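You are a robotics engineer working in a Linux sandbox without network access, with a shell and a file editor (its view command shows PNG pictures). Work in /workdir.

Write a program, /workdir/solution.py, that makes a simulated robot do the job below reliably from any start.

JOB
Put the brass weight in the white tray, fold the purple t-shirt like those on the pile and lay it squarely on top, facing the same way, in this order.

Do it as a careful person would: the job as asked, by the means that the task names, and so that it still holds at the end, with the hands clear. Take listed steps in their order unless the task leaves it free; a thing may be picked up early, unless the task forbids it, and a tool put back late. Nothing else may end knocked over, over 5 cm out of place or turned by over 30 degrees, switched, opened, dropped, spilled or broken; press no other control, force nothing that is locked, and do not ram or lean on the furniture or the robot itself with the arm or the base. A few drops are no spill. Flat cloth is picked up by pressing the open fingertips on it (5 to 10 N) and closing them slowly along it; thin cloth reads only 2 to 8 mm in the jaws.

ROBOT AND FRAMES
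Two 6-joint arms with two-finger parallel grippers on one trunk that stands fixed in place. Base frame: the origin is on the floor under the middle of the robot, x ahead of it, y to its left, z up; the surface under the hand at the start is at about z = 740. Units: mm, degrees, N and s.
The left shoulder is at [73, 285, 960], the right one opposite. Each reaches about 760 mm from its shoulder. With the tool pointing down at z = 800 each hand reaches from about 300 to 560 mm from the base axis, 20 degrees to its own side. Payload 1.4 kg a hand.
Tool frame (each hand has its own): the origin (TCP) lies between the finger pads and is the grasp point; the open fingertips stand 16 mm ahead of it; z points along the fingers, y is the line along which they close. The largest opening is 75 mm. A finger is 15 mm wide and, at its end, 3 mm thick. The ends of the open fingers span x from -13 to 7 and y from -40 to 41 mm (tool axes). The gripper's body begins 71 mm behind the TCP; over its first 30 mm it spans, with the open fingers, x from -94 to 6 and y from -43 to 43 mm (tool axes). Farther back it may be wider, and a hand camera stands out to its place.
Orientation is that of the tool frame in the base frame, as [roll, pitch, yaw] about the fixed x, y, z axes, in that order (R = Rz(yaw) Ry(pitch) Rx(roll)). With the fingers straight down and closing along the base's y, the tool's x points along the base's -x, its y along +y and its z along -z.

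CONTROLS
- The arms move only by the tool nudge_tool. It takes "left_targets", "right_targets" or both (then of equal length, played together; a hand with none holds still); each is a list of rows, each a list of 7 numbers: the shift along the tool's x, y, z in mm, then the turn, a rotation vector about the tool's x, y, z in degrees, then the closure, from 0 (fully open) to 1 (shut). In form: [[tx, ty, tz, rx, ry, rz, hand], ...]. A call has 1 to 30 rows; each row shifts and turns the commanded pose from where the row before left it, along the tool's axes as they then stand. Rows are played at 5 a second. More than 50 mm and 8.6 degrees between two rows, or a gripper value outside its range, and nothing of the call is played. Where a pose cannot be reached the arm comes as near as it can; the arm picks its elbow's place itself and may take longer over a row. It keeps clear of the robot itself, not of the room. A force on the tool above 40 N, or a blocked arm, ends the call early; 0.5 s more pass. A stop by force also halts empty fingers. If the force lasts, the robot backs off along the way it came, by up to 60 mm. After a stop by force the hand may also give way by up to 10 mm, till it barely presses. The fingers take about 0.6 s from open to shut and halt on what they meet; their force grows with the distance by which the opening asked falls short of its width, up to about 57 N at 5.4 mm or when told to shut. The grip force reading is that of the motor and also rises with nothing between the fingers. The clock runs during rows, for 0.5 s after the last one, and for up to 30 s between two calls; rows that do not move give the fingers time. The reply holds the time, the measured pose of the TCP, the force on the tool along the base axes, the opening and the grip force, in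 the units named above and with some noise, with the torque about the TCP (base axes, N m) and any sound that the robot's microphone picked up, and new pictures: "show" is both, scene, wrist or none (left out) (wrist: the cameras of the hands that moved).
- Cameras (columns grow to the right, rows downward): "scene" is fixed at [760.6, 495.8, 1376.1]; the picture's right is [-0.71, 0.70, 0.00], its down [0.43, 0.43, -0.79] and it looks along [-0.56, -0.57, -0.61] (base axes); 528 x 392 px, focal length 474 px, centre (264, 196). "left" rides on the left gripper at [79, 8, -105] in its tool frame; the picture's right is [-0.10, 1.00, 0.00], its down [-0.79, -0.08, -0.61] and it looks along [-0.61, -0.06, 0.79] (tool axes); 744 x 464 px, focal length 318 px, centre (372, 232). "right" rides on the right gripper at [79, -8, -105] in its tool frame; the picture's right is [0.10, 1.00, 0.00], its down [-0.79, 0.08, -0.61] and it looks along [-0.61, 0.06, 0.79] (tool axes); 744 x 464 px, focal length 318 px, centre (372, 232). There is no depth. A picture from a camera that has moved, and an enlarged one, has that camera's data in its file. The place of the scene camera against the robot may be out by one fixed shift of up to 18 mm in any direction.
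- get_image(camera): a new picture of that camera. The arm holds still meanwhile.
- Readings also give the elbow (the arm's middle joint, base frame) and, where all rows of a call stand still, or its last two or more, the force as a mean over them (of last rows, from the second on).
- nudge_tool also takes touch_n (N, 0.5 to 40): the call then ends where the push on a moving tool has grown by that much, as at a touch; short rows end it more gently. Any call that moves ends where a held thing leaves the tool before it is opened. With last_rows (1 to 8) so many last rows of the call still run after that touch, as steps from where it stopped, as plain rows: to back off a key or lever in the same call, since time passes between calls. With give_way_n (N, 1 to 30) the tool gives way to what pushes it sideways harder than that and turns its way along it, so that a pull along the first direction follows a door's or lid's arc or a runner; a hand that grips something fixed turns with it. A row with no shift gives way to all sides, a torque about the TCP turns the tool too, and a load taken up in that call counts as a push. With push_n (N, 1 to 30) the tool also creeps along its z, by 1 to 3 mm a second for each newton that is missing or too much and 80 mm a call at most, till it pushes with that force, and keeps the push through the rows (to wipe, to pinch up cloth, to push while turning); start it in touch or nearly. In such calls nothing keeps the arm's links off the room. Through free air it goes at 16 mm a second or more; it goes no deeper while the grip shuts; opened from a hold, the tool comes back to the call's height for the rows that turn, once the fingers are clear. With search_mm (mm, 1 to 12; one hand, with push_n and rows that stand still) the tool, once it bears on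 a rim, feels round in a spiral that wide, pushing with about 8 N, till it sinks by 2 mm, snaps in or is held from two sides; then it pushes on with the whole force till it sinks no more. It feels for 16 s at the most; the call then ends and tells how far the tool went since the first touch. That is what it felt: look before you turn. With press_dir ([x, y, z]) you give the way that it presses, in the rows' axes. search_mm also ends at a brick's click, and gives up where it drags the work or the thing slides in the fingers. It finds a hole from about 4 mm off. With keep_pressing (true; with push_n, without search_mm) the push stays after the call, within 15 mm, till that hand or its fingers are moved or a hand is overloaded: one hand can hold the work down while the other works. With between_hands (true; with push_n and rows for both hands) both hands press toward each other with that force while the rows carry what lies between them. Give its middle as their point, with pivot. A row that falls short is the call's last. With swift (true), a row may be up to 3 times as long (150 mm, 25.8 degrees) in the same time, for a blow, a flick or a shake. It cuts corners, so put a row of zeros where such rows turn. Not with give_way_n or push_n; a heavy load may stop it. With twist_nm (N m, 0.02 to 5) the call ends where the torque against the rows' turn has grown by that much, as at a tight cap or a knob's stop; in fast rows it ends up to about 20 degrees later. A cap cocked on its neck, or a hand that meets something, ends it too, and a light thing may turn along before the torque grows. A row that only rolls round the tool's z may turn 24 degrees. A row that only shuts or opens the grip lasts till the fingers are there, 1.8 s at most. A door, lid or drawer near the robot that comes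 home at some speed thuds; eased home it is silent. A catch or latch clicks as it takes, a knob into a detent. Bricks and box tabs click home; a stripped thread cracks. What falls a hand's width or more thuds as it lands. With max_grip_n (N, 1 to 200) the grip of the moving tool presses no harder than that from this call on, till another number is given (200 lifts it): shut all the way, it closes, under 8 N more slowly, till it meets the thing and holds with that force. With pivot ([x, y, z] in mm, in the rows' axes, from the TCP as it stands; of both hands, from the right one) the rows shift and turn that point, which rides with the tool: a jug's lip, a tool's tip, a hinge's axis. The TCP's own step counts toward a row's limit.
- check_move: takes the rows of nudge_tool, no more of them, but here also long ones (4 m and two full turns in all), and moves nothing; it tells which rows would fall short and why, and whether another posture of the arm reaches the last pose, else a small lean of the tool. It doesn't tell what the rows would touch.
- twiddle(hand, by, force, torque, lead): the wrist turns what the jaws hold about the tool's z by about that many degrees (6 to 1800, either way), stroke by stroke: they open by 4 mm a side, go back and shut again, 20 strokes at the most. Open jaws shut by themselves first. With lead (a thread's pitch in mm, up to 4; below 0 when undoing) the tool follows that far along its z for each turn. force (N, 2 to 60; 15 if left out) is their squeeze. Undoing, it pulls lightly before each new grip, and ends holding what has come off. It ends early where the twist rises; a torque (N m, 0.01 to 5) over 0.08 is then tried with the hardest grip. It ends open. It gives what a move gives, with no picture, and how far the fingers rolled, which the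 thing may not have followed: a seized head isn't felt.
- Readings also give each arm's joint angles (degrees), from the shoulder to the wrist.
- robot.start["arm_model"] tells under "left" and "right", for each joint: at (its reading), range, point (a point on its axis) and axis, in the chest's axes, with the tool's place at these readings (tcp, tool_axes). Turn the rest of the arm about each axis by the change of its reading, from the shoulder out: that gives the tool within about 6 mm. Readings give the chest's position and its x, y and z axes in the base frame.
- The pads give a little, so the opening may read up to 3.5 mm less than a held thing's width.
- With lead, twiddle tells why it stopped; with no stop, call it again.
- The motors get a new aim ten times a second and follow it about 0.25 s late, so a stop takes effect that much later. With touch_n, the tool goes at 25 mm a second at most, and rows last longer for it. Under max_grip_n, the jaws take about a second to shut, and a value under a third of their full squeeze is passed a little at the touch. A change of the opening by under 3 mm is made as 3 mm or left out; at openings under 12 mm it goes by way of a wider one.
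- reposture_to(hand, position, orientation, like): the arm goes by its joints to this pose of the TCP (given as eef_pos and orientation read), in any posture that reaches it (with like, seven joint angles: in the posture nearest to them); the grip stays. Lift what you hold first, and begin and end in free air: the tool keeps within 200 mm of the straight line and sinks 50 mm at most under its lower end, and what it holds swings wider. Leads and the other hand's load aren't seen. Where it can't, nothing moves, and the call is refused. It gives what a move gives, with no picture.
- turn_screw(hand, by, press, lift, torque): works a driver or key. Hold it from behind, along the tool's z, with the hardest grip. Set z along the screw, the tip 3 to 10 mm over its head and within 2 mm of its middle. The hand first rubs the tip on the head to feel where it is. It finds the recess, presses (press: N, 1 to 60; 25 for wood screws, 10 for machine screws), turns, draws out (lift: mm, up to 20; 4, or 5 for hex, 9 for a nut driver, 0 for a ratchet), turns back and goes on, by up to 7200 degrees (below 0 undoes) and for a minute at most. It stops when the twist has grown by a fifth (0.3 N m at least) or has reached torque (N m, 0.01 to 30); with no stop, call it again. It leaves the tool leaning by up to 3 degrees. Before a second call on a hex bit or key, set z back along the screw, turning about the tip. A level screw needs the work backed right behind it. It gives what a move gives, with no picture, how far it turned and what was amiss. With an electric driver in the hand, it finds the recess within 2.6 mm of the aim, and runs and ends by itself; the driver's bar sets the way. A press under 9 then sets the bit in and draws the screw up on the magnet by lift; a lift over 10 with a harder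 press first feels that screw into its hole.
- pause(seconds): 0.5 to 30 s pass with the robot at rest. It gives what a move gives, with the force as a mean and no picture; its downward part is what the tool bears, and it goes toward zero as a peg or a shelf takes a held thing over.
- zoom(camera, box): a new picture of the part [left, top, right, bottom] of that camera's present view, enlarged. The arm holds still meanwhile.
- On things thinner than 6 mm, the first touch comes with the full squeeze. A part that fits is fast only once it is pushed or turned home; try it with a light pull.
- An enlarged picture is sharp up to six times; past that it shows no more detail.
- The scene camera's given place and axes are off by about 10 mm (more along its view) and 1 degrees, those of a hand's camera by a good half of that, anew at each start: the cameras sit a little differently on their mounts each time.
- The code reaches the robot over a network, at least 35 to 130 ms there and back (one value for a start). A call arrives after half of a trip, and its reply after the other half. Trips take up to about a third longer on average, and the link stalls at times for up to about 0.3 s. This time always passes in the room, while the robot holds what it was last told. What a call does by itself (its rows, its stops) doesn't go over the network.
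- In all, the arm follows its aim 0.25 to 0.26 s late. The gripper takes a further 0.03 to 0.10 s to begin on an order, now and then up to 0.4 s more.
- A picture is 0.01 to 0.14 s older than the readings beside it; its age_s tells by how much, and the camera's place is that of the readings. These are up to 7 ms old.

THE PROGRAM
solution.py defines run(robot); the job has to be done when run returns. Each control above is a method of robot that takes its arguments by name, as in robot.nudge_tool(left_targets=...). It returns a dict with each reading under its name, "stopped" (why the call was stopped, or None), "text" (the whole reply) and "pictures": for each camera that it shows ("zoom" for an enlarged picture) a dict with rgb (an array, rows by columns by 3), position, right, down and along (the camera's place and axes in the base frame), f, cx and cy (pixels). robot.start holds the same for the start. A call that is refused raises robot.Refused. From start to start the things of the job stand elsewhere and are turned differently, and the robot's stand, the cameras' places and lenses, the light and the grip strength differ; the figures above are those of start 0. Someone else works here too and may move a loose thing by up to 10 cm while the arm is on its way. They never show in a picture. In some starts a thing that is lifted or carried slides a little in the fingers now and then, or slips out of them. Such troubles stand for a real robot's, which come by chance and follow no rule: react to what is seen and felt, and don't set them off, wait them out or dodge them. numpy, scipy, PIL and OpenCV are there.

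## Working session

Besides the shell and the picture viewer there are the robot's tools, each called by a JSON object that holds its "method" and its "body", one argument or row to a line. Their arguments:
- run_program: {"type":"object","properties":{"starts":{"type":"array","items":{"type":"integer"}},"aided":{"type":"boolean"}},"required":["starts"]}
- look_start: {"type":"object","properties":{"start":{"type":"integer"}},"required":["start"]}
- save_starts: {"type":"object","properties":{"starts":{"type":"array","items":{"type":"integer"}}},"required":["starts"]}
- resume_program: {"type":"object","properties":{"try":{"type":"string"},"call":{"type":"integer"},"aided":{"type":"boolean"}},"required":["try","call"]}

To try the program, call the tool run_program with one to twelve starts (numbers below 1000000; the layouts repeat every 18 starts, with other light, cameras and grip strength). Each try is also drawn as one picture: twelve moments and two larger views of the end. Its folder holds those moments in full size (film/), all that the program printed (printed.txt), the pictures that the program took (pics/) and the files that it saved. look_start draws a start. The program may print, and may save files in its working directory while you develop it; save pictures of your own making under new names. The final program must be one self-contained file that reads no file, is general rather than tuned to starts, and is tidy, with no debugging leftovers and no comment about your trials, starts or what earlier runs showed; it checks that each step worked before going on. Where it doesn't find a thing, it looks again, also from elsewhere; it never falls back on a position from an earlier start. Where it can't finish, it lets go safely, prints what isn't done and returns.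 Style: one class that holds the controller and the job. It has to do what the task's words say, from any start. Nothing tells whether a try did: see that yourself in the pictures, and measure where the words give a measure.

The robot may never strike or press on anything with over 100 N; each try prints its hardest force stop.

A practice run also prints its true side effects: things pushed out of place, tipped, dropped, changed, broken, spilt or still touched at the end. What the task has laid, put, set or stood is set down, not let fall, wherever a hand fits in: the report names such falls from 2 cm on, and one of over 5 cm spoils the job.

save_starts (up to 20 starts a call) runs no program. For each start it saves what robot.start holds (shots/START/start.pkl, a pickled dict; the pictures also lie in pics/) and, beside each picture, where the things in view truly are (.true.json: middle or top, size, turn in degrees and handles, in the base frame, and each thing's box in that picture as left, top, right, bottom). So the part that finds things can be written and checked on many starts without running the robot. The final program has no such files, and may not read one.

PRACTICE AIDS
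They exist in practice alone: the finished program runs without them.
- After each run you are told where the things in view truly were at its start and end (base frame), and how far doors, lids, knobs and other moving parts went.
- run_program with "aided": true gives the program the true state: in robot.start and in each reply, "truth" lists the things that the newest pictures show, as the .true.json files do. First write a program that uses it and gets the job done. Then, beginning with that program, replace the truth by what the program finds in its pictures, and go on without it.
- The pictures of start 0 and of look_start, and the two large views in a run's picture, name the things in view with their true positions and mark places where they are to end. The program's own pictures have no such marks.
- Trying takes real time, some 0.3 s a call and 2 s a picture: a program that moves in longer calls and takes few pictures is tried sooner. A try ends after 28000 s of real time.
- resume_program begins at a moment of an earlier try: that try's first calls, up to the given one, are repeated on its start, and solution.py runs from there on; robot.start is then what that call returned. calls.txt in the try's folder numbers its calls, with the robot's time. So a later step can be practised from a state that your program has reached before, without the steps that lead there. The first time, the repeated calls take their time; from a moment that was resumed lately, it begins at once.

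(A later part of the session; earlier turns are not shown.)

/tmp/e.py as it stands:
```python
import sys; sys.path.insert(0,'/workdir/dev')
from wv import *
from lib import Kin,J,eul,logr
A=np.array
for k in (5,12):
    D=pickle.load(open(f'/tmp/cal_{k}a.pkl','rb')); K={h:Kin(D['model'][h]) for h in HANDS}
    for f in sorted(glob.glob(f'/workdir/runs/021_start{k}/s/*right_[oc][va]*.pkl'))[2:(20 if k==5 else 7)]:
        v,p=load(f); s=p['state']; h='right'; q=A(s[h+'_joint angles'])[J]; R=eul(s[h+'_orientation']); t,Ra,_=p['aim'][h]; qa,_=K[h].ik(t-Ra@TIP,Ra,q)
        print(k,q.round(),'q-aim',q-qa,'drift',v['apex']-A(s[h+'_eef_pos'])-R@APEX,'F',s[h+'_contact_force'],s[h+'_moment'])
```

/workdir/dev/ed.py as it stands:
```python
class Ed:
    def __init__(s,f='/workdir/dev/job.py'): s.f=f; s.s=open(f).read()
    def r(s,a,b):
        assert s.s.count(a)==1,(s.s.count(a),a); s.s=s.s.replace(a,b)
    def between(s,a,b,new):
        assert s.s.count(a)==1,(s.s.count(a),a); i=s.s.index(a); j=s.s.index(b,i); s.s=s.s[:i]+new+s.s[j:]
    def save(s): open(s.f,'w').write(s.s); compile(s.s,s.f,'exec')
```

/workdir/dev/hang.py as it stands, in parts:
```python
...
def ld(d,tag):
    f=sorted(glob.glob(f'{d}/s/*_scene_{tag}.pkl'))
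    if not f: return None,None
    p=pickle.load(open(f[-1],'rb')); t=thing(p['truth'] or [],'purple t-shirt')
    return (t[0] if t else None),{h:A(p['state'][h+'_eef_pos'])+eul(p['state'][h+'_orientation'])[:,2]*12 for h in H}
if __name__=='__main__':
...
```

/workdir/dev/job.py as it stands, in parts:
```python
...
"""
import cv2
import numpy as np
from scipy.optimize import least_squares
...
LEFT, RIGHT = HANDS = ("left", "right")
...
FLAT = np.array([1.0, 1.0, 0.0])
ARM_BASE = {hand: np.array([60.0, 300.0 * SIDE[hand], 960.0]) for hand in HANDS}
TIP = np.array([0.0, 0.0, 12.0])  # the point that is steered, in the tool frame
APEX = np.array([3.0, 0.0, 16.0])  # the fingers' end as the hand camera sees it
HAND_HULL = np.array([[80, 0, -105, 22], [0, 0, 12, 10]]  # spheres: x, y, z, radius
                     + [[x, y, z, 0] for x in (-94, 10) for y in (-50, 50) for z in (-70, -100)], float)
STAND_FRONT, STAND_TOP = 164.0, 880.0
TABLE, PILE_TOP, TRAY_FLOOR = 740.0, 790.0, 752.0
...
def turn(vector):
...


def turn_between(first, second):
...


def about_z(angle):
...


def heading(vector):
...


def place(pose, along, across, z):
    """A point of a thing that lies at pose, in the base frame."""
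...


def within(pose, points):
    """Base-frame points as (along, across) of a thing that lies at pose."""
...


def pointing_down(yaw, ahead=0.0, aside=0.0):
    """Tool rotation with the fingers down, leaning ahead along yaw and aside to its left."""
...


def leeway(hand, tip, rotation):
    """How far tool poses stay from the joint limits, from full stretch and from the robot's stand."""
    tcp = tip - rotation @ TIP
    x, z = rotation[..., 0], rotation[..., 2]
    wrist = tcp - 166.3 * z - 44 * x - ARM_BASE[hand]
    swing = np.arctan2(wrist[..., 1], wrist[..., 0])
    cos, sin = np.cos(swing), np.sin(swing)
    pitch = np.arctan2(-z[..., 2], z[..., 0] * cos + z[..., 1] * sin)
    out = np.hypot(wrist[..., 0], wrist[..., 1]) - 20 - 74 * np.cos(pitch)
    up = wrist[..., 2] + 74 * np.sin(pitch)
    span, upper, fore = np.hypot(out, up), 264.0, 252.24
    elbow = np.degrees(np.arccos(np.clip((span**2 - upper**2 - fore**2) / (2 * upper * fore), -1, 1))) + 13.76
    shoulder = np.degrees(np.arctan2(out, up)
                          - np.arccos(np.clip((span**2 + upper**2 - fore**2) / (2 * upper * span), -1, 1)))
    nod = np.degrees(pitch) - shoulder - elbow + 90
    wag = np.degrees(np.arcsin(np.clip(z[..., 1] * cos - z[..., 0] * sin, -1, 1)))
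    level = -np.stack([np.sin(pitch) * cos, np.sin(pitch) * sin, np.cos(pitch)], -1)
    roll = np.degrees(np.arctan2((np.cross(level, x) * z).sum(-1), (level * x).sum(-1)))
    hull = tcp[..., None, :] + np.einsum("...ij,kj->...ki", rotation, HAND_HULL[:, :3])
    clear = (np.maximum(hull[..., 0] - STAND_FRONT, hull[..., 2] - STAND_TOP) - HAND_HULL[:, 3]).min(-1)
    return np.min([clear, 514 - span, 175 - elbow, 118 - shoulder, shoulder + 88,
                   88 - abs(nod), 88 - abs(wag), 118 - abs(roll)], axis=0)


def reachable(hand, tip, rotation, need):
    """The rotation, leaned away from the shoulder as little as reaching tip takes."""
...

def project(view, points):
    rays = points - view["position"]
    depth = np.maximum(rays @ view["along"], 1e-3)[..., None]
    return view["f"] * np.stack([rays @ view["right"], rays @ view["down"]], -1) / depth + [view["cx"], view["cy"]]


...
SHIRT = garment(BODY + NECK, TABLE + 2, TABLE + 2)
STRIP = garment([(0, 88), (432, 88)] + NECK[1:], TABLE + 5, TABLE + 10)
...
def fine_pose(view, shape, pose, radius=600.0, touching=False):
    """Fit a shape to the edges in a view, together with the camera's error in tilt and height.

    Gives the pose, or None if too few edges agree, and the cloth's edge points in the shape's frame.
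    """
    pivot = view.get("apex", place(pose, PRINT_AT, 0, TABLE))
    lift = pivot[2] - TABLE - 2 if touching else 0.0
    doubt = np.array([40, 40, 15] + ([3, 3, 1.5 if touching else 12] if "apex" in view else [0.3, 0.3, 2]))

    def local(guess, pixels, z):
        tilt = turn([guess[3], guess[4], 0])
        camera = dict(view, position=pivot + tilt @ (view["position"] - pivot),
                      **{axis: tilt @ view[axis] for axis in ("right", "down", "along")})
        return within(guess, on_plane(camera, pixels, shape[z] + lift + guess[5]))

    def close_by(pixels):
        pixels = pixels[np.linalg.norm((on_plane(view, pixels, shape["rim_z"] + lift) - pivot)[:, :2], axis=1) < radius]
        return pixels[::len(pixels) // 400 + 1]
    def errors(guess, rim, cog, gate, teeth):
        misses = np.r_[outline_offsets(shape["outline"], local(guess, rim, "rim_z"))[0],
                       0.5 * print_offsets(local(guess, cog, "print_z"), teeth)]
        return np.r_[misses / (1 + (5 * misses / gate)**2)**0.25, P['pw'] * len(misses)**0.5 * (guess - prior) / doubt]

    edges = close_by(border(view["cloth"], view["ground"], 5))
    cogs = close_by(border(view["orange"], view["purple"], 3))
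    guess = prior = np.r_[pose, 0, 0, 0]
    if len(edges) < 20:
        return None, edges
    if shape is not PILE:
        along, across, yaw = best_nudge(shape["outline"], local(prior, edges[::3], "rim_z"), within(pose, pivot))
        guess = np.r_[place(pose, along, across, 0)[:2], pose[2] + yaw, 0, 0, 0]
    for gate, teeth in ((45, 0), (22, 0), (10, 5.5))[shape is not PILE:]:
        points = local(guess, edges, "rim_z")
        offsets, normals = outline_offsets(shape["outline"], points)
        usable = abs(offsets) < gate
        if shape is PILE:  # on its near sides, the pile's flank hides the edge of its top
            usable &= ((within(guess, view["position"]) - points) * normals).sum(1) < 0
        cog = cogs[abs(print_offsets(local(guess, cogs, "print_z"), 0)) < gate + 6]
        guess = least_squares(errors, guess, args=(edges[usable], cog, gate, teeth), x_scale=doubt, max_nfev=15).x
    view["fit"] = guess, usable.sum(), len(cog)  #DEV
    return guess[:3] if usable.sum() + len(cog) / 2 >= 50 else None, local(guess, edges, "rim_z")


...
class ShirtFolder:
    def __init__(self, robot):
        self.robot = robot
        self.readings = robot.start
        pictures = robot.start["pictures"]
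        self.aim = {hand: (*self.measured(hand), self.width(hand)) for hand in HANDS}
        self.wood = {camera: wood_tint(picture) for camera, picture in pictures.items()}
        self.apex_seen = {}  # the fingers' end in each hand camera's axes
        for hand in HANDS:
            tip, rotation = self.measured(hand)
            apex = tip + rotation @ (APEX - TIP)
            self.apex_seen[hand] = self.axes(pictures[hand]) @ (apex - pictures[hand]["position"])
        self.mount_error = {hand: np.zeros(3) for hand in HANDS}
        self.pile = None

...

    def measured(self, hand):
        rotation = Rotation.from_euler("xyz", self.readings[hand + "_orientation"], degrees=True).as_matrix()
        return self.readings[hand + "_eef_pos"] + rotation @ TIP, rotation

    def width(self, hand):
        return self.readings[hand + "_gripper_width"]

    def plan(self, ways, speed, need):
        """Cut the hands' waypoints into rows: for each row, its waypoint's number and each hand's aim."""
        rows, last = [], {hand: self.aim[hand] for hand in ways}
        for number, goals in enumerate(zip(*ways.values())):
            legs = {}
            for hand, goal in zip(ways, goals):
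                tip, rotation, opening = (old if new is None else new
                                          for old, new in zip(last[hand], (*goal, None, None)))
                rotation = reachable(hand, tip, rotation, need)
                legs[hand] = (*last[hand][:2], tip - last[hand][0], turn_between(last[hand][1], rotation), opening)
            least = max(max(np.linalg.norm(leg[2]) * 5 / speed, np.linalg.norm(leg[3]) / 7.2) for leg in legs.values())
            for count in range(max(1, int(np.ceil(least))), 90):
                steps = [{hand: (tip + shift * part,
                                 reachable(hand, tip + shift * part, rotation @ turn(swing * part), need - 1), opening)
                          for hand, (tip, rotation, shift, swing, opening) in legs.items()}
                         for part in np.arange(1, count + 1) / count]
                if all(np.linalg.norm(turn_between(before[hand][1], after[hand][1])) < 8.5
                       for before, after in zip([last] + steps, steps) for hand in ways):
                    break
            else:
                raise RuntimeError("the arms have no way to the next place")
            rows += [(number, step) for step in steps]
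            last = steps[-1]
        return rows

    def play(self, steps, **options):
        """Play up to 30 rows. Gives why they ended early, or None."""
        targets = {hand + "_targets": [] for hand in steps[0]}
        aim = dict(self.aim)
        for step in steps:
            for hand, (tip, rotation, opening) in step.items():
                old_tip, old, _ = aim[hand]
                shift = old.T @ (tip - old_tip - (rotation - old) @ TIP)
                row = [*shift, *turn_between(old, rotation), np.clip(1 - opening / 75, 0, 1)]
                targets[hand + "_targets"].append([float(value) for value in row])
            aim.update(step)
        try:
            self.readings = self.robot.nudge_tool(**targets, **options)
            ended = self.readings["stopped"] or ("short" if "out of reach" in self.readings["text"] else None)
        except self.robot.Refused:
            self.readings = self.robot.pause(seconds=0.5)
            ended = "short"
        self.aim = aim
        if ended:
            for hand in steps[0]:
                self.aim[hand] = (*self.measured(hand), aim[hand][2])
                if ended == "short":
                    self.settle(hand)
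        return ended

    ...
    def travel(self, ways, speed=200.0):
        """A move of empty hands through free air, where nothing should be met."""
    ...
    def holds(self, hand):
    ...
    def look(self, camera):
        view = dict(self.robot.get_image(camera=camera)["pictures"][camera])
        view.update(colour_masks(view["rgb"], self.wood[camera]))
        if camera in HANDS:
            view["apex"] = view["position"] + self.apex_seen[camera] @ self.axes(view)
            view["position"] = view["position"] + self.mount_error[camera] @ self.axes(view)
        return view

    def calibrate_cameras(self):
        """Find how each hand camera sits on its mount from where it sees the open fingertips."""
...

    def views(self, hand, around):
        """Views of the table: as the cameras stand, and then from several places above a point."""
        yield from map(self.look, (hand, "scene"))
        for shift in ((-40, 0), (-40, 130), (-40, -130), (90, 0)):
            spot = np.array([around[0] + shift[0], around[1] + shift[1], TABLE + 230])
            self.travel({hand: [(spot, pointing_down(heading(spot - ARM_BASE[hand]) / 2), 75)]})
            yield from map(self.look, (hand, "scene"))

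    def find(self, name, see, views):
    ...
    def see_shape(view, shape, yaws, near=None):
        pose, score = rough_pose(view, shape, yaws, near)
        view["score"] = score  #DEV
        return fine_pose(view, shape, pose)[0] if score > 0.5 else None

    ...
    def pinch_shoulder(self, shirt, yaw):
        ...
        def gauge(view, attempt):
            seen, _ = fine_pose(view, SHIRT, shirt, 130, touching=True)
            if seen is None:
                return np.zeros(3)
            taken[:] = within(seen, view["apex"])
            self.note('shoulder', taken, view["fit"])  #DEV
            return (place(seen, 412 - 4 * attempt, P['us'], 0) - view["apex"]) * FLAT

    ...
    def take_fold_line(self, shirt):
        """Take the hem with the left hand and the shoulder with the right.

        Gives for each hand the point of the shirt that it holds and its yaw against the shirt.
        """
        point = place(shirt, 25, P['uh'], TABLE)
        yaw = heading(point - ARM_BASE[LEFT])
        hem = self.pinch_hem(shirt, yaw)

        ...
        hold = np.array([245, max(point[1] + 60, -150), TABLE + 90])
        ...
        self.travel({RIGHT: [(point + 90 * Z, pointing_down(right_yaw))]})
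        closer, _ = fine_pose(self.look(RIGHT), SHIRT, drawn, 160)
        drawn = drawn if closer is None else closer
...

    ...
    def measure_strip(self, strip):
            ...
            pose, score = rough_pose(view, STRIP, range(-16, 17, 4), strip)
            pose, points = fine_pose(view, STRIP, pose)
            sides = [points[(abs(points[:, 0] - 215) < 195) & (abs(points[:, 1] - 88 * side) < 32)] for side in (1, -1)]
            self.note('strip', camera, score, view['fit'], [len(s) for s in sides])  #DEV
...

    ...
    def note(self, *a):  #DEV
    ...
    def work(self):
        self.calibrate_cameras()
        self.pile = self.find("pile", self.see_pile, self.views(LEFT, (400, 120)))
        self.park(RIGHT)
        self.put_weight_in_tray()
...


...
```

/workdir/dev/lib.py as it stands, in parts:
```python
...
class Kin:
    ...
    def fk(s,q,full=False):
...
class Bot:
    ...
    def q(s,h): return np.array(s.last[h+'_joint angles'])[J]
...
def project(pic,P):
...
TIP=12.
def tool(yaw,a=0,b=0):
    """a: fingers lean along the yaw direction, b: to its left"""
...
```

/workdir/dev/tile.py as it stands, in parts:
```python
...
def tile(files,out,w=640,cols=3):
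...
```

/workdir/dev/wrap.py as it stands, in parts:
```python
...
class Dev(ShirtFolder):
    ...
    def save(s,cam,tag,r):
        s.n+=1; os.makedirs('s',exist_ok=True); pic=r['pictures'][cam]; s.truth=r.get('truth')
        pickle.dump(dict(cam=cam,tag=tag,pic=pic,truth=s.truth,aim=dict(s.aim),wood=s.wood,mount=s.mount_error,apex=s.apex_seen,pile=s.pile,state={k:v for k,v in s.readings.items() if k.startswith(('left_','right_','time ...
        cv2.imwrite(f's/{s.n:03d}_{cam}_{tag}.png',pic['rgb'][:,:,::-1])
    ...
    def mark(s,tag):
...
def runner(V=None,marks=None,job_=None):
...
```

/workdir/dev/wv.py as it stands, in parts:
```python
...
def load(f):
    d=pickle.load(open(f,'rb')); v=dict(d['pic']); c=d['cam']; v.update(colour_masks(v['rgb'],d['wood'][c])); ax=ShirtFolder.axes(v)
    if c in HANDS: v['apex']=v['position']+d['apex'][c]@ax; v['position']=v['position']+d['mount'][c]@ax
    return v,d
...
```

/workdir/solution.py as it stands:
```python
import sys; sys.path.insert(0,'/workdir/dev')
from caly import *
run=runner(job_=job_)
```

```bash
cd /workdir/dev && sed -i "s/right_\[oc\]\[va\]\*.pkl'))\[2:(20 if k==5 else 7)\]/right_ov.pkl'))/" /tmp/e.py && python /tmp/e.py; cat ../runs/021_start5/calls.txt | sed -n 7,12p | cut -c1-200; python - <<'E'
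import sys; sys.path.insert(0,'/workdir/dev')
from wv import *
from lib import J
for f in sorted(glob.glob('/workdir/runs/01[6-9]_start*/s/*scene_over.pkl')):
    p=pickle.load(open(f,'rb')); s=p['state']; q=np.array(s['right_joint angles'])[J]
    if q[2]<45: print(f[14:28],q,round(s['right_eef_pos'][2]-(p['aim']['right'][0]-p['aim']['right'][1]@TIP)[2]),s['right_contact_force'])
E
```

```text
5 [ 33.  59.  36.  12.  59. -37.] q-aim [ 0.3 -2.7  1.7 -1.8  0.7  0.4] drift [ -2.1  -0.5 -16.9] F [-10.7, -6.0, -1.7] [0.02, -0.02, -0.1]
12 [ 30.  67.  36.  -6.  52. -56.] q-aim [ 0.2 -1.6  1.4 -0.6  0.5  0.4] drift [ 0.1 -0.1 -0.7] F [-7.6, -4.1, -0.1] [0.07, -0.01, -0.04]
7 3.6 s get_image
8 9.0 s nudge_tool
9 9.2 s get_image
10 9.3 s get_image
11 9.5 s get_image
12 11.2 s nudge_tool
016_start0/s/0 [ 26.   47.1  36.1  63.3  59.8 -56.1] 4 [-2.9, -0.5, -1.7]
016_start1/s/0 [ 33.5  53.4  35.7  41.   58.3 -55.7] 0 [-4.9, -2.4, -2.1]
016_start12/s/ [ 30.4  67.4  32.6   1.1  56.3 -58.2] 3 [-5.6, -3.5, -0.2]
016_start13/s/ [ 32.2  55.5  33.7  36.6  62.8 -43.9] -2 [0.9, 1.8, 0.2]
016_start3/s/0 [ 18.   52.7  38.2  37.9  55.6 -68.1] 5 [-1.1, 0.6, 1.5]
016_start4/s/0 [ 28.1  57.9  37.2  22.7  54.2 -68.6] 6 [-6.7, -2.2, -1.1]
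016_start7/s/0 [ 35.6  48.8  33.1  60.8  63.  -47.1] 7 [-4.7, -3.0, -2.8]
017_start0/s/0 [ 25.8  47.5  36.   61.4  60.2 -55.7] 5 [4.2, 2.2, 2.1]
017_start1/s/0 [ 33.8  53.6  36.2  38.3  54.6 -53.2] 4 [-4.1, -1.1, -0.7]
017_start12/s/ [ 30.2  65.7  40.2  -7.4  52.  -57.3] -4 [-5.1, -1.9, -0.2]
017_start13/s/ [ 31.8  55.4  37.6  28.   56.2 -39.6] 0 [0.2, 1.6, 1.6]
017_start3/s/0 [ 17.5  55.9  32.6  39.7  50.2 -66.6] 9 [1.1, 1.3, 1.7]
017_start4/s/0 [ 20.1  51.5  35.2  45.8  60.7 -50.1] 6 [2.1, 1.2, 1.2]
017_start5/s/0 [ 33.9  60.6  33.3  10.4  56.5 -37.1] 34 [-11.3, -3.3, -1.3]
017_start7/s/0 [ 34.6  48.4  37.4  55.7  56.  -44.6] 1 [-4.6, -1.7, -2.9]
017_start8/s/0 [ 31.3  50.3  37.5  43.7  65.5 -39.5] 3 [-11.1, -5.2, -4.3]
018_start1/s/0 [ 29.5  57.8  35.2  30.3  35.7 -45.2] 5 [-1.2, 1.0, -0.3]
018_start1002/ [ 30.6  69.2  34.9  -9.4  53.1 -53.5] 2 [-7.5, -4.6, -0.5]
018_start1003/ [ 31.9  54.2  38.4  30.9  59.6 -41.4] -3 [2.2, 1.3, 0.3]
018_start1007/ [ 33.4  48.1  35.8  57.4  66.7 -34.1] 1 [-0.1, -0.3, -0.7]
018_start1009/ [ 30.4  58.3  34.8  28.2  36.3 -43.8] 7 [-0.9, 0.8, 0.8]
018_start1015/ [ 31.7  51.   36.6  52.1  43.7 -39. ] 3 [-9.2, -3.8, -3.9]
018_start1016/ [ 27.7  53.2  37.8  35.9  49.6 -29.3] 4 [1.9, 0.4, 1.6]
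018_start12/s/ [ 30.4  67.6  36.5  -7.3  51.7 -54.8] 2 [-1.8, -0.9, 0.1]
018_start13/s/ [ 32.2  55.3  35.9  31.1  60.3 -41.8] 2 [-2.2, -0.6, -0.7]
018_start17/s/ [ 32.8  49.3  33.1  60.   66.  -34.4] 2 [2.7, 1.5, 0.6]
018_start7/s/0 [ 31.6  48.9  39.3  51.   43.8 -39.1] 8 [-3.7, 0.7, -0.6]
018_start8/s/0 [ 27.8  53.7  36.5  36.9  49.4 -30. ] 5 [-3.8, -1.6, -1.4]
019_start0/s/0 [ 22.4  47.4  39.9  57.2  42.5 -49.3] 10 [-4.9, 1.0, -1.4]
019_start10/s/ [ 21.8  48.6  38.5  53.6  46.4 -41.9] 8 [-4.9, 1.0, -2.0]
019_start14/s/ [ 17.4  53.9  37.1  45.   34.5 -63.8] 4 [-3.4, -0.7, -0.3]
019_start15/s/ [ 16.4  52.9  33.   58.9  37.3 -61. ] 5 [1.7, 1.7, 0.0]
019_start3/s/0 [ 13.4  55.3  38.6  33.5  34.1 -62.3] 7 [-0.5, 0.9, -0.2]
019_start5/s/0 [ 30.3  64.4  35.5  -5.8  38.9 -19.5] 29 [-9.8, -1.8, 0.9]
019_start6/s/0 [ 16.9  52.4  37.5  44.1  38.3 -55.1] 10 [-5.6, -0.2, -2.3]
```

```bash
cd /workdir && cat > dev/calz.py <<'E'
from wrap import *
import glob
from lib import Kin,J
def job_(s):
    aim=pickle.load(open(glob.glob(f'/workdir/runs/017_start5/s/*scene_over.pkl')[0],'rb'))['aim']; h=RIGHT
    s.travel({LEFT:[(np.array([300,480,980.]),pointing_down(20),75)]})
    for need,back in ((5,0),(14,0),(26,0),(5,50),(20,50)):
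        t=aim[h][0]-back*X; R=reachable(h,t,turn([-20,20,0])@aim[h][1],need)
        s.travel({h:[(aim[h][0]+[-100,-300,0],aim[h][1],0),(t,R,0),(None,),(None,)]})
        for i in range(7):
            r=s.readings; print(need,back,r['time'],s.measured(h)[0]-t,np.array(r['right_joint angles'])[J],r['right_contact_force'])
            if i in(0,6): s.mark('over')
            s.readings=s.robot.pause(seconds=0.5)
np.set_printoptions(precision=1,suppress=True)
Dev.who=lambda s:'x'
E
sed -i 's/caly/calz/' solution.py
```

```text
(no output)
```

{"method": "run_program", "body": {
  "starts": [5],
  "aided": true
}}

```text
start 5: the program ran to its end; ended at 67 s after 51 calls; force stops 0; side effects: none; picture: runs/022_start5/film.png
truly, at the start (base frame, mm): brass weight middle [386.0, -4.0, 757.0], turned 71.0 degrees; white tray top [494.0, 400.0, 752.0], turned 86.0 degrees; purple t-shirt middle [579.0, -205.0, 742.0], its own corners (two of the hem, then the upper outer ends) [[348.0, -38.0, 742.0], [348.0, -371.0, 742.0], [694.0, -457.0, 743.0], [694.0, 48.0, 743.0]], the middle of its top edge [782.0, -205.0, 742.0], 100% lying open; folded purple t-shirt middle [476.0, 228.0, 779.0], turned -93.0 degrees; folded purple t-shirt middle [486.0, 228.0, 758.0], turned -96.0 degrees; shirt pile board middle [477.0, 283.0, 744.0], turned -94.0 degrees; white tray middle [494.0, 400.0, 759.0], turned -94.0 degrees
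truly, at the end (base frame, mm): brass weight middle [386.0, -4.0, 757.0], turned 71.0 degrees; white tray top [494.0, 400.0, 752.0], turned 86.0 degrees; purple t-shirt middle [579.0, -205.0, 742.0], its own corners (two of the hem, then the upper outer ends) [[348.0, -38.0, 742.0], [348.0, -371.0, 742.0], [694.0, -457.0, 743.0], [694.0, 48.0, 743.0]], the middle of its top edge [782.0, -205.0, 742.0], 100% lying open; folded purple t-shirt middle [476.0, 228.0, 779.0], turned -93.0 degrees; folded purple t-shirt middle [486.0, 228.0, 758.0], turned -96.0 degrees; shirt pile board middle [477.0, 283.0, 744.0], turned -94.0 degrees; white tray middle [494.0, 400.0, 759.0], turned -94.0 degrees
```

```bash
cd /workdir && grep -v LOOK runs/022_start5/log.txt | cut -c1-120
```

```text
{}
x            t=2 n=9 gap=177 | l [300 480 980] d=[0 0 0] tilt=0 F=[-4 -4 -3] w=75.0 g=0
x            t=8 n=26 gap=365 | r [ 622  151 1032] d=[ 0 -1 27] tilt=75 F=[-10  -7  -3] w=0.0 g=39
5 0 8.4 [ 0.2 -0.8 27.1] [ 33.6  60.2  32.7  15.1  60.  -39.9] [-10.4, -7.0, -3.2]
5 0 9.7 [-0.2 -1.  10.1] [ 33.6  61.4  32.6  16.   60.  -39.9] [-9.0, -5.8, -1.6]
5 0 10.8 [ 0.5 -0.5 14.1] [ 33.6  61.4  32.1  16.   60.  -39.9] [-8.5, -6.2, -1.5]
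5 0 11.9 [ 0.5 -0.4 14.2] [ 33.6  61.4  32.   16.   60.  -39.9] [-9.3, -6.3, -2.1]
5 0 13.0 [ 0.5 -0.4 14.3] [ 33.6  61.4  32.   16.   60.  -39.9] [-8.2, -5.1, -2.1]
5 0 14.3 [ 0.5 -0.3 14.3] [ 33.6  61.4  32.   16.   60.  -39.9] [-7.6, -4.5, -2.8]
5 0 15.4 [ 0.5 -0.2 14.4] [ 33.6  61.4  32.   16.   60.  -39.9] [-8.6, -6.4, -1.9]
x            t=21 n=18 gap=366 | r [ 620  149 1011] d=[-1 -3  6] tilt=75 F=[-10  -6  -2] w=0.0 g=40
14 0 20.9 [-1.2 -2.8  5.8] [ 33.5  56.7  45.1   5.2  60.1 -39.8] [-9.5, -6.5, -2.1]
14 0 22.2 [ 1.  -1.1  8.3] [ 33.6  57.4  43.7   5.4  60.1 -39.8] [-6.4, -4.2, -0.2]
14 0 23.5 [ 0.9 -1.   8.3] [ 33.6  57.4  43.7   5.4  60.1 -39.8] [-5.7, -3.7, -1.4]
14 0 24.6 [ 0.9 -0.9  8.3] [ 33.6  57.4  43.7   5.4  60.1 -39.8] [-5.4, -4.1, -0.4]
14 0 25.8 [ 1.  -1.   8.4] [ 33.6  57.4  43.6   5.4  60.1 -39.8] [-5.2, -3.3, -0.4]
14 0 26.9 [ 0.9 -0.9  8.3] [ 33.6  57.4  43.6   5.4  60.1 -39.8] [-5.6, -4.1, -1.8]
14 0 28.0 [ 0.9 -0.8  8.3] [ 33.6  57.4  43.6   5.5  60.1 -39.8] [-4.8, -2.9, -1.4]
x            t=34 n=18 gap=368 | r [ 621  150 1004] d=[-1 -2 -1] tilt=79 F=[-5 -3  0] w=0.0 g=40
26 0 33.5 [-0.8 -1.9 -1.1] [ 33.5  54.7  54.3  -6.3  60.  -39.4] [-5.1, -2.6, -0.2]
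26 0 34.8 [-0.8 -1.9 -1. ] [ 33.5  54.7  54.2  -6.3  60.  -39.4] [-5.3, -3.1, -0.6]
26 0 36.0 [-0.8 -1.8 -0.7] [ 33.6  54.7  54.2  -6.3  60.  -39.4] [-2.0, -2.0, -0.9]
26 0 37.1 [-0.7 -1.6 -0.6] [ 33.6  54.7  54.1  -6.2  60.  -39.4] [-1.2, -1.3, 0.1]
26 0 38.2 [-0.7 -1.5 -0.6] [ 33.6  54.7  54.1  -6.2  60.  -39.4] [-0.9, -1.3, 0.7]
26 0 39.3 [-0.8 -1.5 -0.6] [ 33.6  54.7  54.1  -6.2  60.  -39.4] [-0.7, -0.9, 0.0]
26 0 40.4 [-0.8 -1.4 -0.6] [ 33.6  54.7  54.1  -6.2  60.  -39.4] [-0.7, -1.0, 0.2]
x            t=46 n=18 gap=336 | r [ 572  151 1018] d=[ 0 -1 13] tilt=65 F=[-8 -7 -2] w=0.0 g=39
5 50 46.2 [ 0.2 -1.  13. ] [ 36.5  54.1  37.9  26.7  62.5 -38.6] [-8.4, -7.3, -1.9]
5 50 47.5 [ 0.3 -1.9 11.7] [ 36.5  54.4  37.5  27.2  62.5 -38.6] [-6.4, -3.7, -2.2]
5 50 48.6 [ 0.3 -1.8 11.7] [ 36.5  54.4  37.5  27.2  62.5 -38.6] [-5.4, -3.8, -1.7]
5 50 49.7 [ 0.3 -1.8 11.7] [ 36.5  54.4  37.5  27.2  62.5 -38.6] [-5.6, -4.0, -2.0]
5 50 50.8 [ 0.3 -1.8 11.7] [ 36.5  54.4  37.5  27.2  62.5 -38.6] [-5.1, -3.9, -1.8]
5 50 51.9 [ 0.3 -1.7 11.7] [ 36.5  54.4  37.4  27.2  62.5 -38.6] [-5.5, -3.6, -1.6]
5 50 53.1 [ 0.3 -1.7 11.7] [ 36.5  54.4  37.4  27.2  62.5 -38.6] [-5.3, -4.3, -1.1]
x            t=59 n=18 gap=338 | r [ 569  150 1014] d=[-2 -2  9] tilt=68 F=[-4 -5 -1] w=0.0 g=39
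20 50 58.8 [-2.5 -1.7  9.2] [ 36.6  48.2  52.7  13.8  62.5 -38.5] [-4.2, -5.0, -0.9]
20 50 60.1 [-2.5 -1.7  9.3] [ 36.6  48.2  52.7  13.8  62.5 -38.5] [-4.6, -3.4, -1.3]
20 50 61.2 [-2.5 -1.6  9.3] [ 36.6  48.2  52.7  13.8  62.5 -38.5] [-4.3, -3.4, -1.3]
20 50 62.4 [-2.6 -1.5  9.3] [ 36.6  48.2  52.7  13.8  62.5 -38.5] [-3.7, -3.6, -0.7]
20 50 63.5 [-2.6 -1.5  9.3] [ 36.6  48.3  52.7  13.8  62.5 -38.5] [-4.5, -4.4, -0.8]
20 50 64.6 [-2.6 -1.4  9.3] [ 36.6  48.3  52.7  13.8  62.5 -38.5] [-5.0, -3.4, -1.2]
20 50 65.7 [-2.6 -1.4  9.3] [ 36.6  48.3  52.6  13.8  62.5 -38.5] [-4.8, -3.2, -0.9]
```

```bash
cd /workdir/dev && cat > /tmp/d.py <<'E'
import sys; sys.path.insert(0,'/workdir/dev')
from wv import *
from lib import Kin,J,eul,logr
A=np.array; ims=[]; k=5
D=pickle.load(open(f'/tmp/cal_{k}.pkl','rb')); K={h:Kin(D['model'][h]) for h in HANDS}; x={h:pickle.load(open(f'/tmp/x_{k}_{h}_o.pkl','rb'))[:6] for h in HANDS}
for f in A(sorted(glob.glob(f'/workdir/runs/022_start5/s/*over.pkl')))[[0,1,3,5,7,9]]:
    v,p=load(f); s=p['state']
    im=cv2.resize(v['rgb'][:,:,::-1],None,fx=2,fy=2,interpolation=cv2.INTER_CUBIC); im=(255*(im/255)**.6).astype(np.uint8)
    for h in HANDS[1:]:
        q=A(s[h+'_joint angles'])[J]
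        for dq,col in ((0,(0,0,255)),(x[h],(0,255,0))):
            t,R,Pn,_=K[h].fk(q+dq,True); cv2.polylines(im,[(project(v,np.vstack([Pn,t+R@[-44,0,-80],t+R@TIP]))*2).astype(np.int32)],False,col,1)
    ims.append(im[30:430,470:870])
tile(ims,'/workdir/dev/t.png',300,6)
E
python /tmp/d.py
```

```text
(no output)
```

View /workdir/dev/t.png

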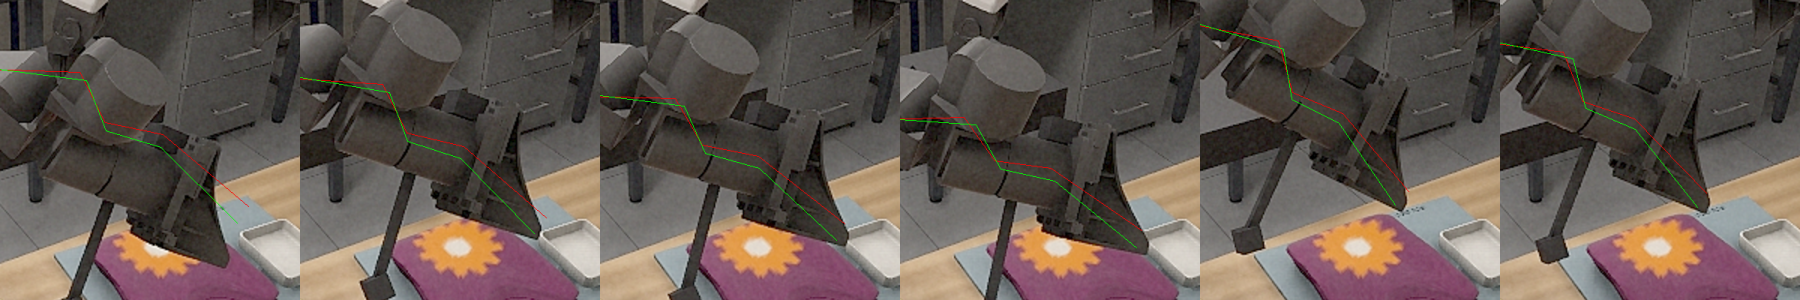

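```bash
cd /workdir/dev && cp job.py job_v19.py && cp /tmp/cal_5a.pkl /tmp/cal_5.pkl && cp /tmp/cal_12a.pkl /tmp/cal_12.pkl && mkdir -p cal && cp /tmp/cal_*.pkl /tmp/x_*_o.pkl cal/ && python - <<'E'
from ed import Ed
e=Ed()
e.between('def leeway(hand, tip, rotation):','def project(view','''def posture(hand, tip, rotation):
    """For tool poses, the span from shoulder to wrist and the six joint angles."""
    x, z = rotation[..., 0], rotation[..., 2]
    wrist = tip + rotation @ (WRIST - TIP) - ARM_BASE[hand]
    swing = np.arctan2(wrist[..., 1], wrist[..., 0])
    cos, sin = np.cos(swing), np.sin(swing)
    pitch = np.arctan2(-z[..., 2], z[..., 0] * cos + z[..., 1] * sin)
    first, upper, fore, last = LINKS
    out = np.hypot(wrist[..., 0], wrist[..., 1]) - first - last * np.cos(pitch)
    up = wrist[..., 2] + last * np.sin(pitch)
    span = np.hypot(out, up)
    elbow = np.arccos(np.clip((span**2 - upper**2 - fore**2) / (2 * upper * fore), -1, 1)) + np.radians(ELBOW_CRANK)
    shoulder = np.arctan2(out, up) - np.arccos(np.clip((span**2 + upper**2 - fore**2) / (2 * upper * span), -1, 1))
    nod = pitch - shoulder - elbow + np.pi / 2
    wag = np.arcsin(np.clip(z[..., 1] * cos - z[..., 0] * sin, -1, 1))
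    level = -np.stack([np.sin(pitch) * cos, np.sin(pitch) * sin, np.cos(pitch)], -1)
    roll = np.arctan2((np.cross(level, x) * z).sum(-1), (level * x).sum(-1))
    return span, np.degrees(np.stack([swing, shoulder, elbow, nod, wag, roll], -1))


def joint_effects(hand, tip, rotation):
    """A row for each joint: how one degree of it shifts the tip and turns the tool."""
    swing, shoulder, elbow, nod = posture(hand, tip, rotation)[1][:4]
    side = about_z(swing) @ Y
    slopes = [90, shoulder, shoulder + elbow - ELBOW_CRANK, shoulder + elbow + nod]
    links = turn(np.outer(slopes, side)) @ Z
    points = ARM_BASE[hand] + np.cumsum([0 * Z, *(links * LINKS[:, None]), 0 * Z], axis=0)
    axes = np.array([Z, side, side, side, np.cross(side, links[-1]), rotation[:, 2]])
    return np.c_[np.radians(np.cross(axes, tip - points)), axes]


''')
e.r('''TIP = np.array([0.0, 0.0, 12.0])''','''LINKS, ELBOW_CRANK = np.array([20.0, 264.0, 252.24, 74.0]), 13.76
JOINT_LIMITS = np.array([[-148, -88, 2, -88, -88, -118], [173, 118, 175, 88, 88, 118]])
WRIST = np.array([-44.0, 0.0, -166.3])  # where the last two axes meet, in the tool frame
TIP = np.array([0.0, 0.0, 12.0])''')
e.r('''        self.aim = {hand: (*self.measured(hand), self.width(hand)) for hand in HANDS}
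''','''        self.joint_error = {hand: np.zeros(6) for hand in HANDS}  # true less read
        self.sent = {hand: self.read(hand) for hand in HANDS}  # the commanded pose, as the motors read it
        self.aim = {hand: (*self.measured(hand), self.width(hand)) for hand in HANDS}  # its true pose and opening
''')
e.between('''    def measured(self, hand):''','''    def width(self''','''    def read(self, hand):
        rotation = Rotation.from_euler("xyz", self.readings[hand + "_orientation"], degrees=True).as_matrix()
        return self.readings[hand + "_eef_pos"] + rotation @ TIP, rotation

    def corrected(self, hand, tip, rotation, sign=1):
        """The true pose for one that the motors read, or with sign -1 the other way round."""
        error = np.zeros(6)
        for _ in range(2):
            error = sign * self.joint_error[hand] @ joint_effects(hand, tip + error[:3] / 2, turn(error[3:] / 2) @ rotation)
        return tip + error[:3], turn(error[3:]) @ rotation

    def measured(self, hand):
        return self.corrected(hand, *self.read(hand))

''')
e.r('''    def plan(self, ways''','''    def leeway(self, hand, tip, rotation):
        """How far tool poses stay from the joint limits, from full stretch and from the robot's stand."""
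        span, angles = posture(hand, tip, rotation)
        free = np.minimum(angles - JOINT_LIMITS[0] - np.maximum(self.joint_error[hand], 0),
                          JOINT_LIMITS[1] - angles + np.minimum(self.joint_error[hand], 0)).min(-1)
        hull = tip + np.einsum("...ij,kj->...ki", rotation, HAND_HULL[:, :3] - TIP)
        clear = (np.maximum(hull[..., 0] - STAND_FRONT, hull[..., 2] - STAND_TOP) - HAND_HULL[:, 3]).min(-1)
        stretch = 504 if self.holds(hand) else 514  # a nearly straight arm would sway with its load
        return np.min([clear, free, stretch - span], axis=0)

    def reachable(self, hand, tip, rotation, need, axis=None):
        """The rotation, leaned away from the shoulder or about axis as little as reaching tip takes."""
        axis = about_z(heading(tip - ARM_BASE[hand])) @ -Y if axis is None else axis / np.linalg.norm(axis)
        leans = np.arange(-30.0, 95.0)
        options = turn(np.outer(leans, axis)) @ rotation
        return options[np.argmin(abs(leans) + 100 * np.maximum(need - self.leeway(hand, tip, options), 0))]

    def plan(self, ways''')
import re
i=e.s.index('    def plan(self'); e.s=e.s[:i]+re.sub(r'(?<![\w.])(reachable|leeway)\(',r'self.\1(',e.s[i:])
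e.between('''        aim = dict(self.aim)
        for step''','''        try:
            self.readings = self.robot.nudge''','''        for step in steps:
            for hand, (tip, rotation, opening) in step.items():
                old_tip, old = self.sent[hand]
                tip, rotation = self.sent[hand] = self.corrected(hand, tip, rotation, -1)
                shift = old.T @ (tip - old_tip - (rotation - old) @ TIP)
                row = [*shift, *turn_between(old, rotation), np.clip(1 - opening / 75, 0, 1)]
                targets[hand + "_targets"].append([float(value) for value in row])
        self.aim.update(steps[-1])
''')
e.r('''        self.aim = aim
        if ended:
            for hand in steps[0]:
                self.aim[hand] = (*self.measured(hand), aim[hand][2])
''','''        if ended:
            for hand in steps[0]:
                self.sent[hand] = self.read(hand)
                self.aim[hand] = (*self.measured(hand), self.aim[hand][2])
''')
e.r("< 8.5\n","< 8.2\n")
e.r('''            view["apex"] = view["position"] + self.apex_seen[camera] @ self.axes(view)
            view["position"] = view["position"] + self.mount_error[camera] @ self.axes(view)
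''','''            offset, axes = self.mount[camera]
            rotation = Rotation.from_matrix(self.axes(view).T @ axes).as_matrix()
            tip, rotation = self.corrected(camera, view["position"] - rotation @ offset, rotation)
            view["right"], view["down"], view["along"] = axes @ rotation.T
            view["position"] = tip + rotation @ offset + self.mount_error[camera] @ self.axes(view)
            view["apex"] = tip + rotation @ (APEX - TIP)
''')
e.between('''        self.apex_seen = {}''','''        self.mount_error''','''        self.mount = {}  # each hand camera's place and axes in the tool's axes, from the tip
        for hand, (tip, rotation) in self.sent.items():
            self.mount[hand] = (pictures[hand]["position"] - tip) @ rotation, self.axes(pictures[hand]) @ rotation
''')
# fine_pose gives all six numbers
e.r('''    Gives the pose, or None if too few edges agree, and the cloth's edge points in the shape's frame.''','''    Gives the pose, or None if too few edges agree. The view gets the camera's "error" (two tilts and
    the height) and the cloth's "edges" in the shape's frame.''')
e.r('''        return None, edges
''','''        return None
''')
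e.r('''    return guess[:3] if usable.sum() + len(cog) / 2 >= 50 else None, local(guess, edges, "rim_z")''','''    view.update(error=guess[3:], edges=local(guess, edges, "rim_z"))
    return guess[:3] if usable.sum() + len(cog) / 2 >= 50 else None''')
e.r("fine_pose(view, shape, pose)[0] if","fine_pose(view, shape, pose) if")
e.r("seen, _ = fine_pose","seen = fine_pose"); e.r("closer, _ = fine_pose","closer = fine_pose")
e.r('''            pose, points = fine_pose(view, STRIP, pose)
''','''            pose = fine_pose(view, STRIP, pose)
            if pose is None:
                continue
            points = view["edges"]
''')
e.r("P['pw'] * len(misses)**0.5","trust * len(misses)**0.5")
e.r('''    def local(guess, pixels, z):''','''    trust = 0.08 if radius > 300 else 0.55  # a small part of the outline tells little by itself

    def local(guess, pixels, z):''')
e.r('''[0.3, 0.3, 2]))

    trust''','''[0.3, 0.3, 2]))
    trust''')
e.r('''    def views(self, hand, around):''','''    def calibrate_arms(self):
        """Find by how much each joint's reading is off, from how the hand cameras see the spread shirt."""
        shirt = self.find("shirt", self.see_shirt, chain([self.look("scene")], self.views(RIGHT, (380, -300))))
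        middle = place(shirt, 230, 0, TABLE)
        sights = []
        for swivel, lean, height in ((-24, 0, 240), (0, 24, 150), (24, 0, 220), (0, -8, 170)):
            ways = {}
            for hand in HANDS:
                way = (middle - ARM_BASE[hand]) * FLAT
                back = max(150, np.linalg.norm(way) - 420) + 2 * lean
                spot = middle - about_z(heading(way) + swivel / 2) @ X * back + height * Z
                ways[hand] = [(spot, pointing_down(heading(way) + swivel, lean), 75), (None,)]
            self.travel(ways)
            for hand in HANDS:
                view = self.look(hand)
                pose = self.see_shape(view, SHIRT, shirt[2] + np.array([-8, 0, 8]), shirt)
                if pose is not None:
                    sights.append((HANDS.index(hand), joint_effects(hand, *self.read(hand)), view, pose))
        usual = joint_effects(RIGHT, ARM_BASE[RIGHT] + [420, 0, -130], pointing_down(0))[:, :3]

        def misses(guess):
            errors, true = guess[:12].reshape(2, 6), shirt + guess[12:]
            # The joints' errors mostly cancel at the fingertips in a usual working posture.
            parts = [errors.ravel() / 4, (errors @ usual).ravel() / 4, guess[12:] / [25, 25, 1.2]]
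            for arm, effects, view, pose in sights:
                tilt_x, tilt_y, too_high = view["error"]
                shift = place(true, *within(pose, view["apex"]), view["apex"][2] - too_high) - view["apex"]
                miss = (errors[arm] @ effects - [*shift, tilt_x, tilt_y, true[2] - pose[2]]) / [10, 10, 10, 1, 1, 1]
                parts.append(miss / (1 + miss @ miss / 12)**0.35)
            return np.concatenate(parts)

        self.joint_error = dict(zip(HANDS, least_squares(misses, np.zeros(15)).x[:12].reshape(2, 6)))
        self.note('joints', len(sights), *[e.round(1) for e in self.joint_error.values()])  #DEV
        self.aim = {hand: (*self.corrected(hand, *self.sent[hand]), 75) for hand in HANDS}

    def views(self, hand, around):''')
e.r("import cv2\n","from itertools import chain\n\nimport cv2\n")
e.r('''        self.calibrate_cameras()
''','''        self.calibrate_cameras()
        self.calibrate_arms()
''')
e.save()
w=Ed('/workdir/dev/wrap.py'); w.r("apex=s.apex_seen,","rig=s.mount,je=s.joint_error,true={h:s.measured(h) for h in HANDS},"); w.save()
w=Ed('/workdir/dev/wv.py'); w.r("    if c in HANDS: v['apex']","""    if 'rig' in d:
        s=ShirtFolder.__new__(ShirtFolder); s.wood,s.mount,s.mount_error,s.joint_error=d['wood'],d['rig'],d['mount'],d['je']
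        s.robot=type('R',(),dict(get_image=lambda _,camera:dict(pictures={c:d['pic']})))(); return s.look(c),d
    if c in HANDS: v['apex']"""); w.save()
w=Ed('/workdir/dev/hang.py'); w.r("    return (t[0]","    if 'true' in p: return (t[0] if t else None),{h:p['true'][h][0] for h in H}\n    return (t[0]"); w.save()
E
python - <<'E'
from wv import *
from lib import Kin,J
D=pickle.load(open('cal/cal_5.pkl','rb')); K=Kin(D['model']['right']); q=np.array([30,50,60,20,60,-40.]); p,R,Pn,Ax=K.fk(q,True); t=p+R@TIP
print(posture('right',t,R)); print(joint_effects('right',t,R)-np.c_[np.radians(np.cross(Ax,t-Pn)),Ax])
Xs=np.array([pickle.load(open(f,'rb'))[:6] for f in glob.glob('cal/x_*')]); out=[]
for r in range(250,620,30):
  for z in range(-220,60,40):
    for a in (0,15,30,45):
      t=ARM_BASE['right']+[r,0,z]; R=pointing_down(0,a)
      if posture('right',t,R)[0]<510: e=Xs@joint_effects('right',t,R)[:,:3]; out.append((round((e**2).sum(1).mean()**.5,1),r,z,a,e.mean(0),e.std(0)))
out.sort(key=lambda o:o[0]); print(*out[:6],*[o for o in out if o[3]==0][:5],sep='\n')
E
```

```text
(474.9026503083961, array([ 30. ,  50. ,  59.9,  20. ,  30. , -40. ]))
[[ 0.  0.  0.  0.  0.  0.]
 [ 0. -0.  0. -0. -0.  0.]
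 [ 0.  0.  0. -0. -0. -0.]
 [-0. -0.  0. -0. -0. -0.]
 [-0.  0.  0. -0. -0.  0.]
 [-0.  0.  0. -0.  0. -0.]]
(7.3, 250, -140, 45, array([-0. , -0.8, -0.2]), array([4.5, 4.2, 3.8]))
(7.3, 280, -100, 45, array([-0.3, -0.9,  0. ]), array([4.5, 4.2, 3.9]))
(7.4, 250, -220, 15, array([-0.4, -0.8, -0.1]), array([5.9, 4.2, 1.6]))
(7.4, 250, -180, 30, array([-0.2, -0.8, -0.3]), array([5.3, 4.2, 2.8]))
(7.4, 250, -140, 30, array([-0.5, -0.8,  0.5]), array([5.4, 4.2, 2.7]))
(7.4, 250, -100, 45, array([-0.7, -0.8,  0.5]), array([4.8, 4.2, 3.7]))
(7.6, 250, -220, 0, array([-0.6, -0.8,  0.7]), array([6. , 4.2, 1.8]))
(7.7, 280, -220, 0, array([-0.8, -0.9,  0.7]), array([6.1, 4.2, 1.8]))
(7.8, 250, -180, 0, array([-0.7, -0.8,  1.2]), array([5.9, 4.2, 2.6]))
(7.9, 280, -180, 0, array([-0.8, -0.9,  1.1]), array([6. , 4.2, 2.5]))
(7.9, 310, -220, 0, array([-0.9, -1. ,  0.6]), array([6.2, 4.2, 1.8]))
```

```bash
cd /workdir/dev && python - <<'E'
from ed import Ed
e=Ed()
e.r("z[..., 1] * cos - z[..., 0] * sin","z[..., 0] * sin - z[..., 1] * cos")
e.r("[420, 0, -130]","[340, 0, -190]"); e.r("(errors @ usual).ravel() / 4","(errors @ usual).ravel() / 4.5")
e.r('''    trust = 0.08 if radius > 300 else 0.55  # a small part of the outline tells little by itself
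''','')
e.r("radius=600.0, touching=False):","radius=600.0, touching=False, trust=0.55):")
e.r('''def see_shape(view, shape, yaws, near=None):''','''def see_shape(view, shape, yaws, near=None, **options):''')
e.r("fine_pose(view, shape, pose) if score","fine_pose(view, shape, pose, **options) if score")
e.r("np.array([-8, 0, 8]), shirt)","np.array([-8, 0, 8]), shirt, radius=800, trust=0.07)")
e.save()
E
cat > ../solution.py <<'E'
import sys; sys.path.insert(0,'/workdir/dev')
from wrap import *
def job_(s):
    s.calibrate_cameras(); s.calibrate_arms(); s.look(LEFT); s.look(RIGHT)
run=runner(job_=job_)
E
```

```text
(no output)
```

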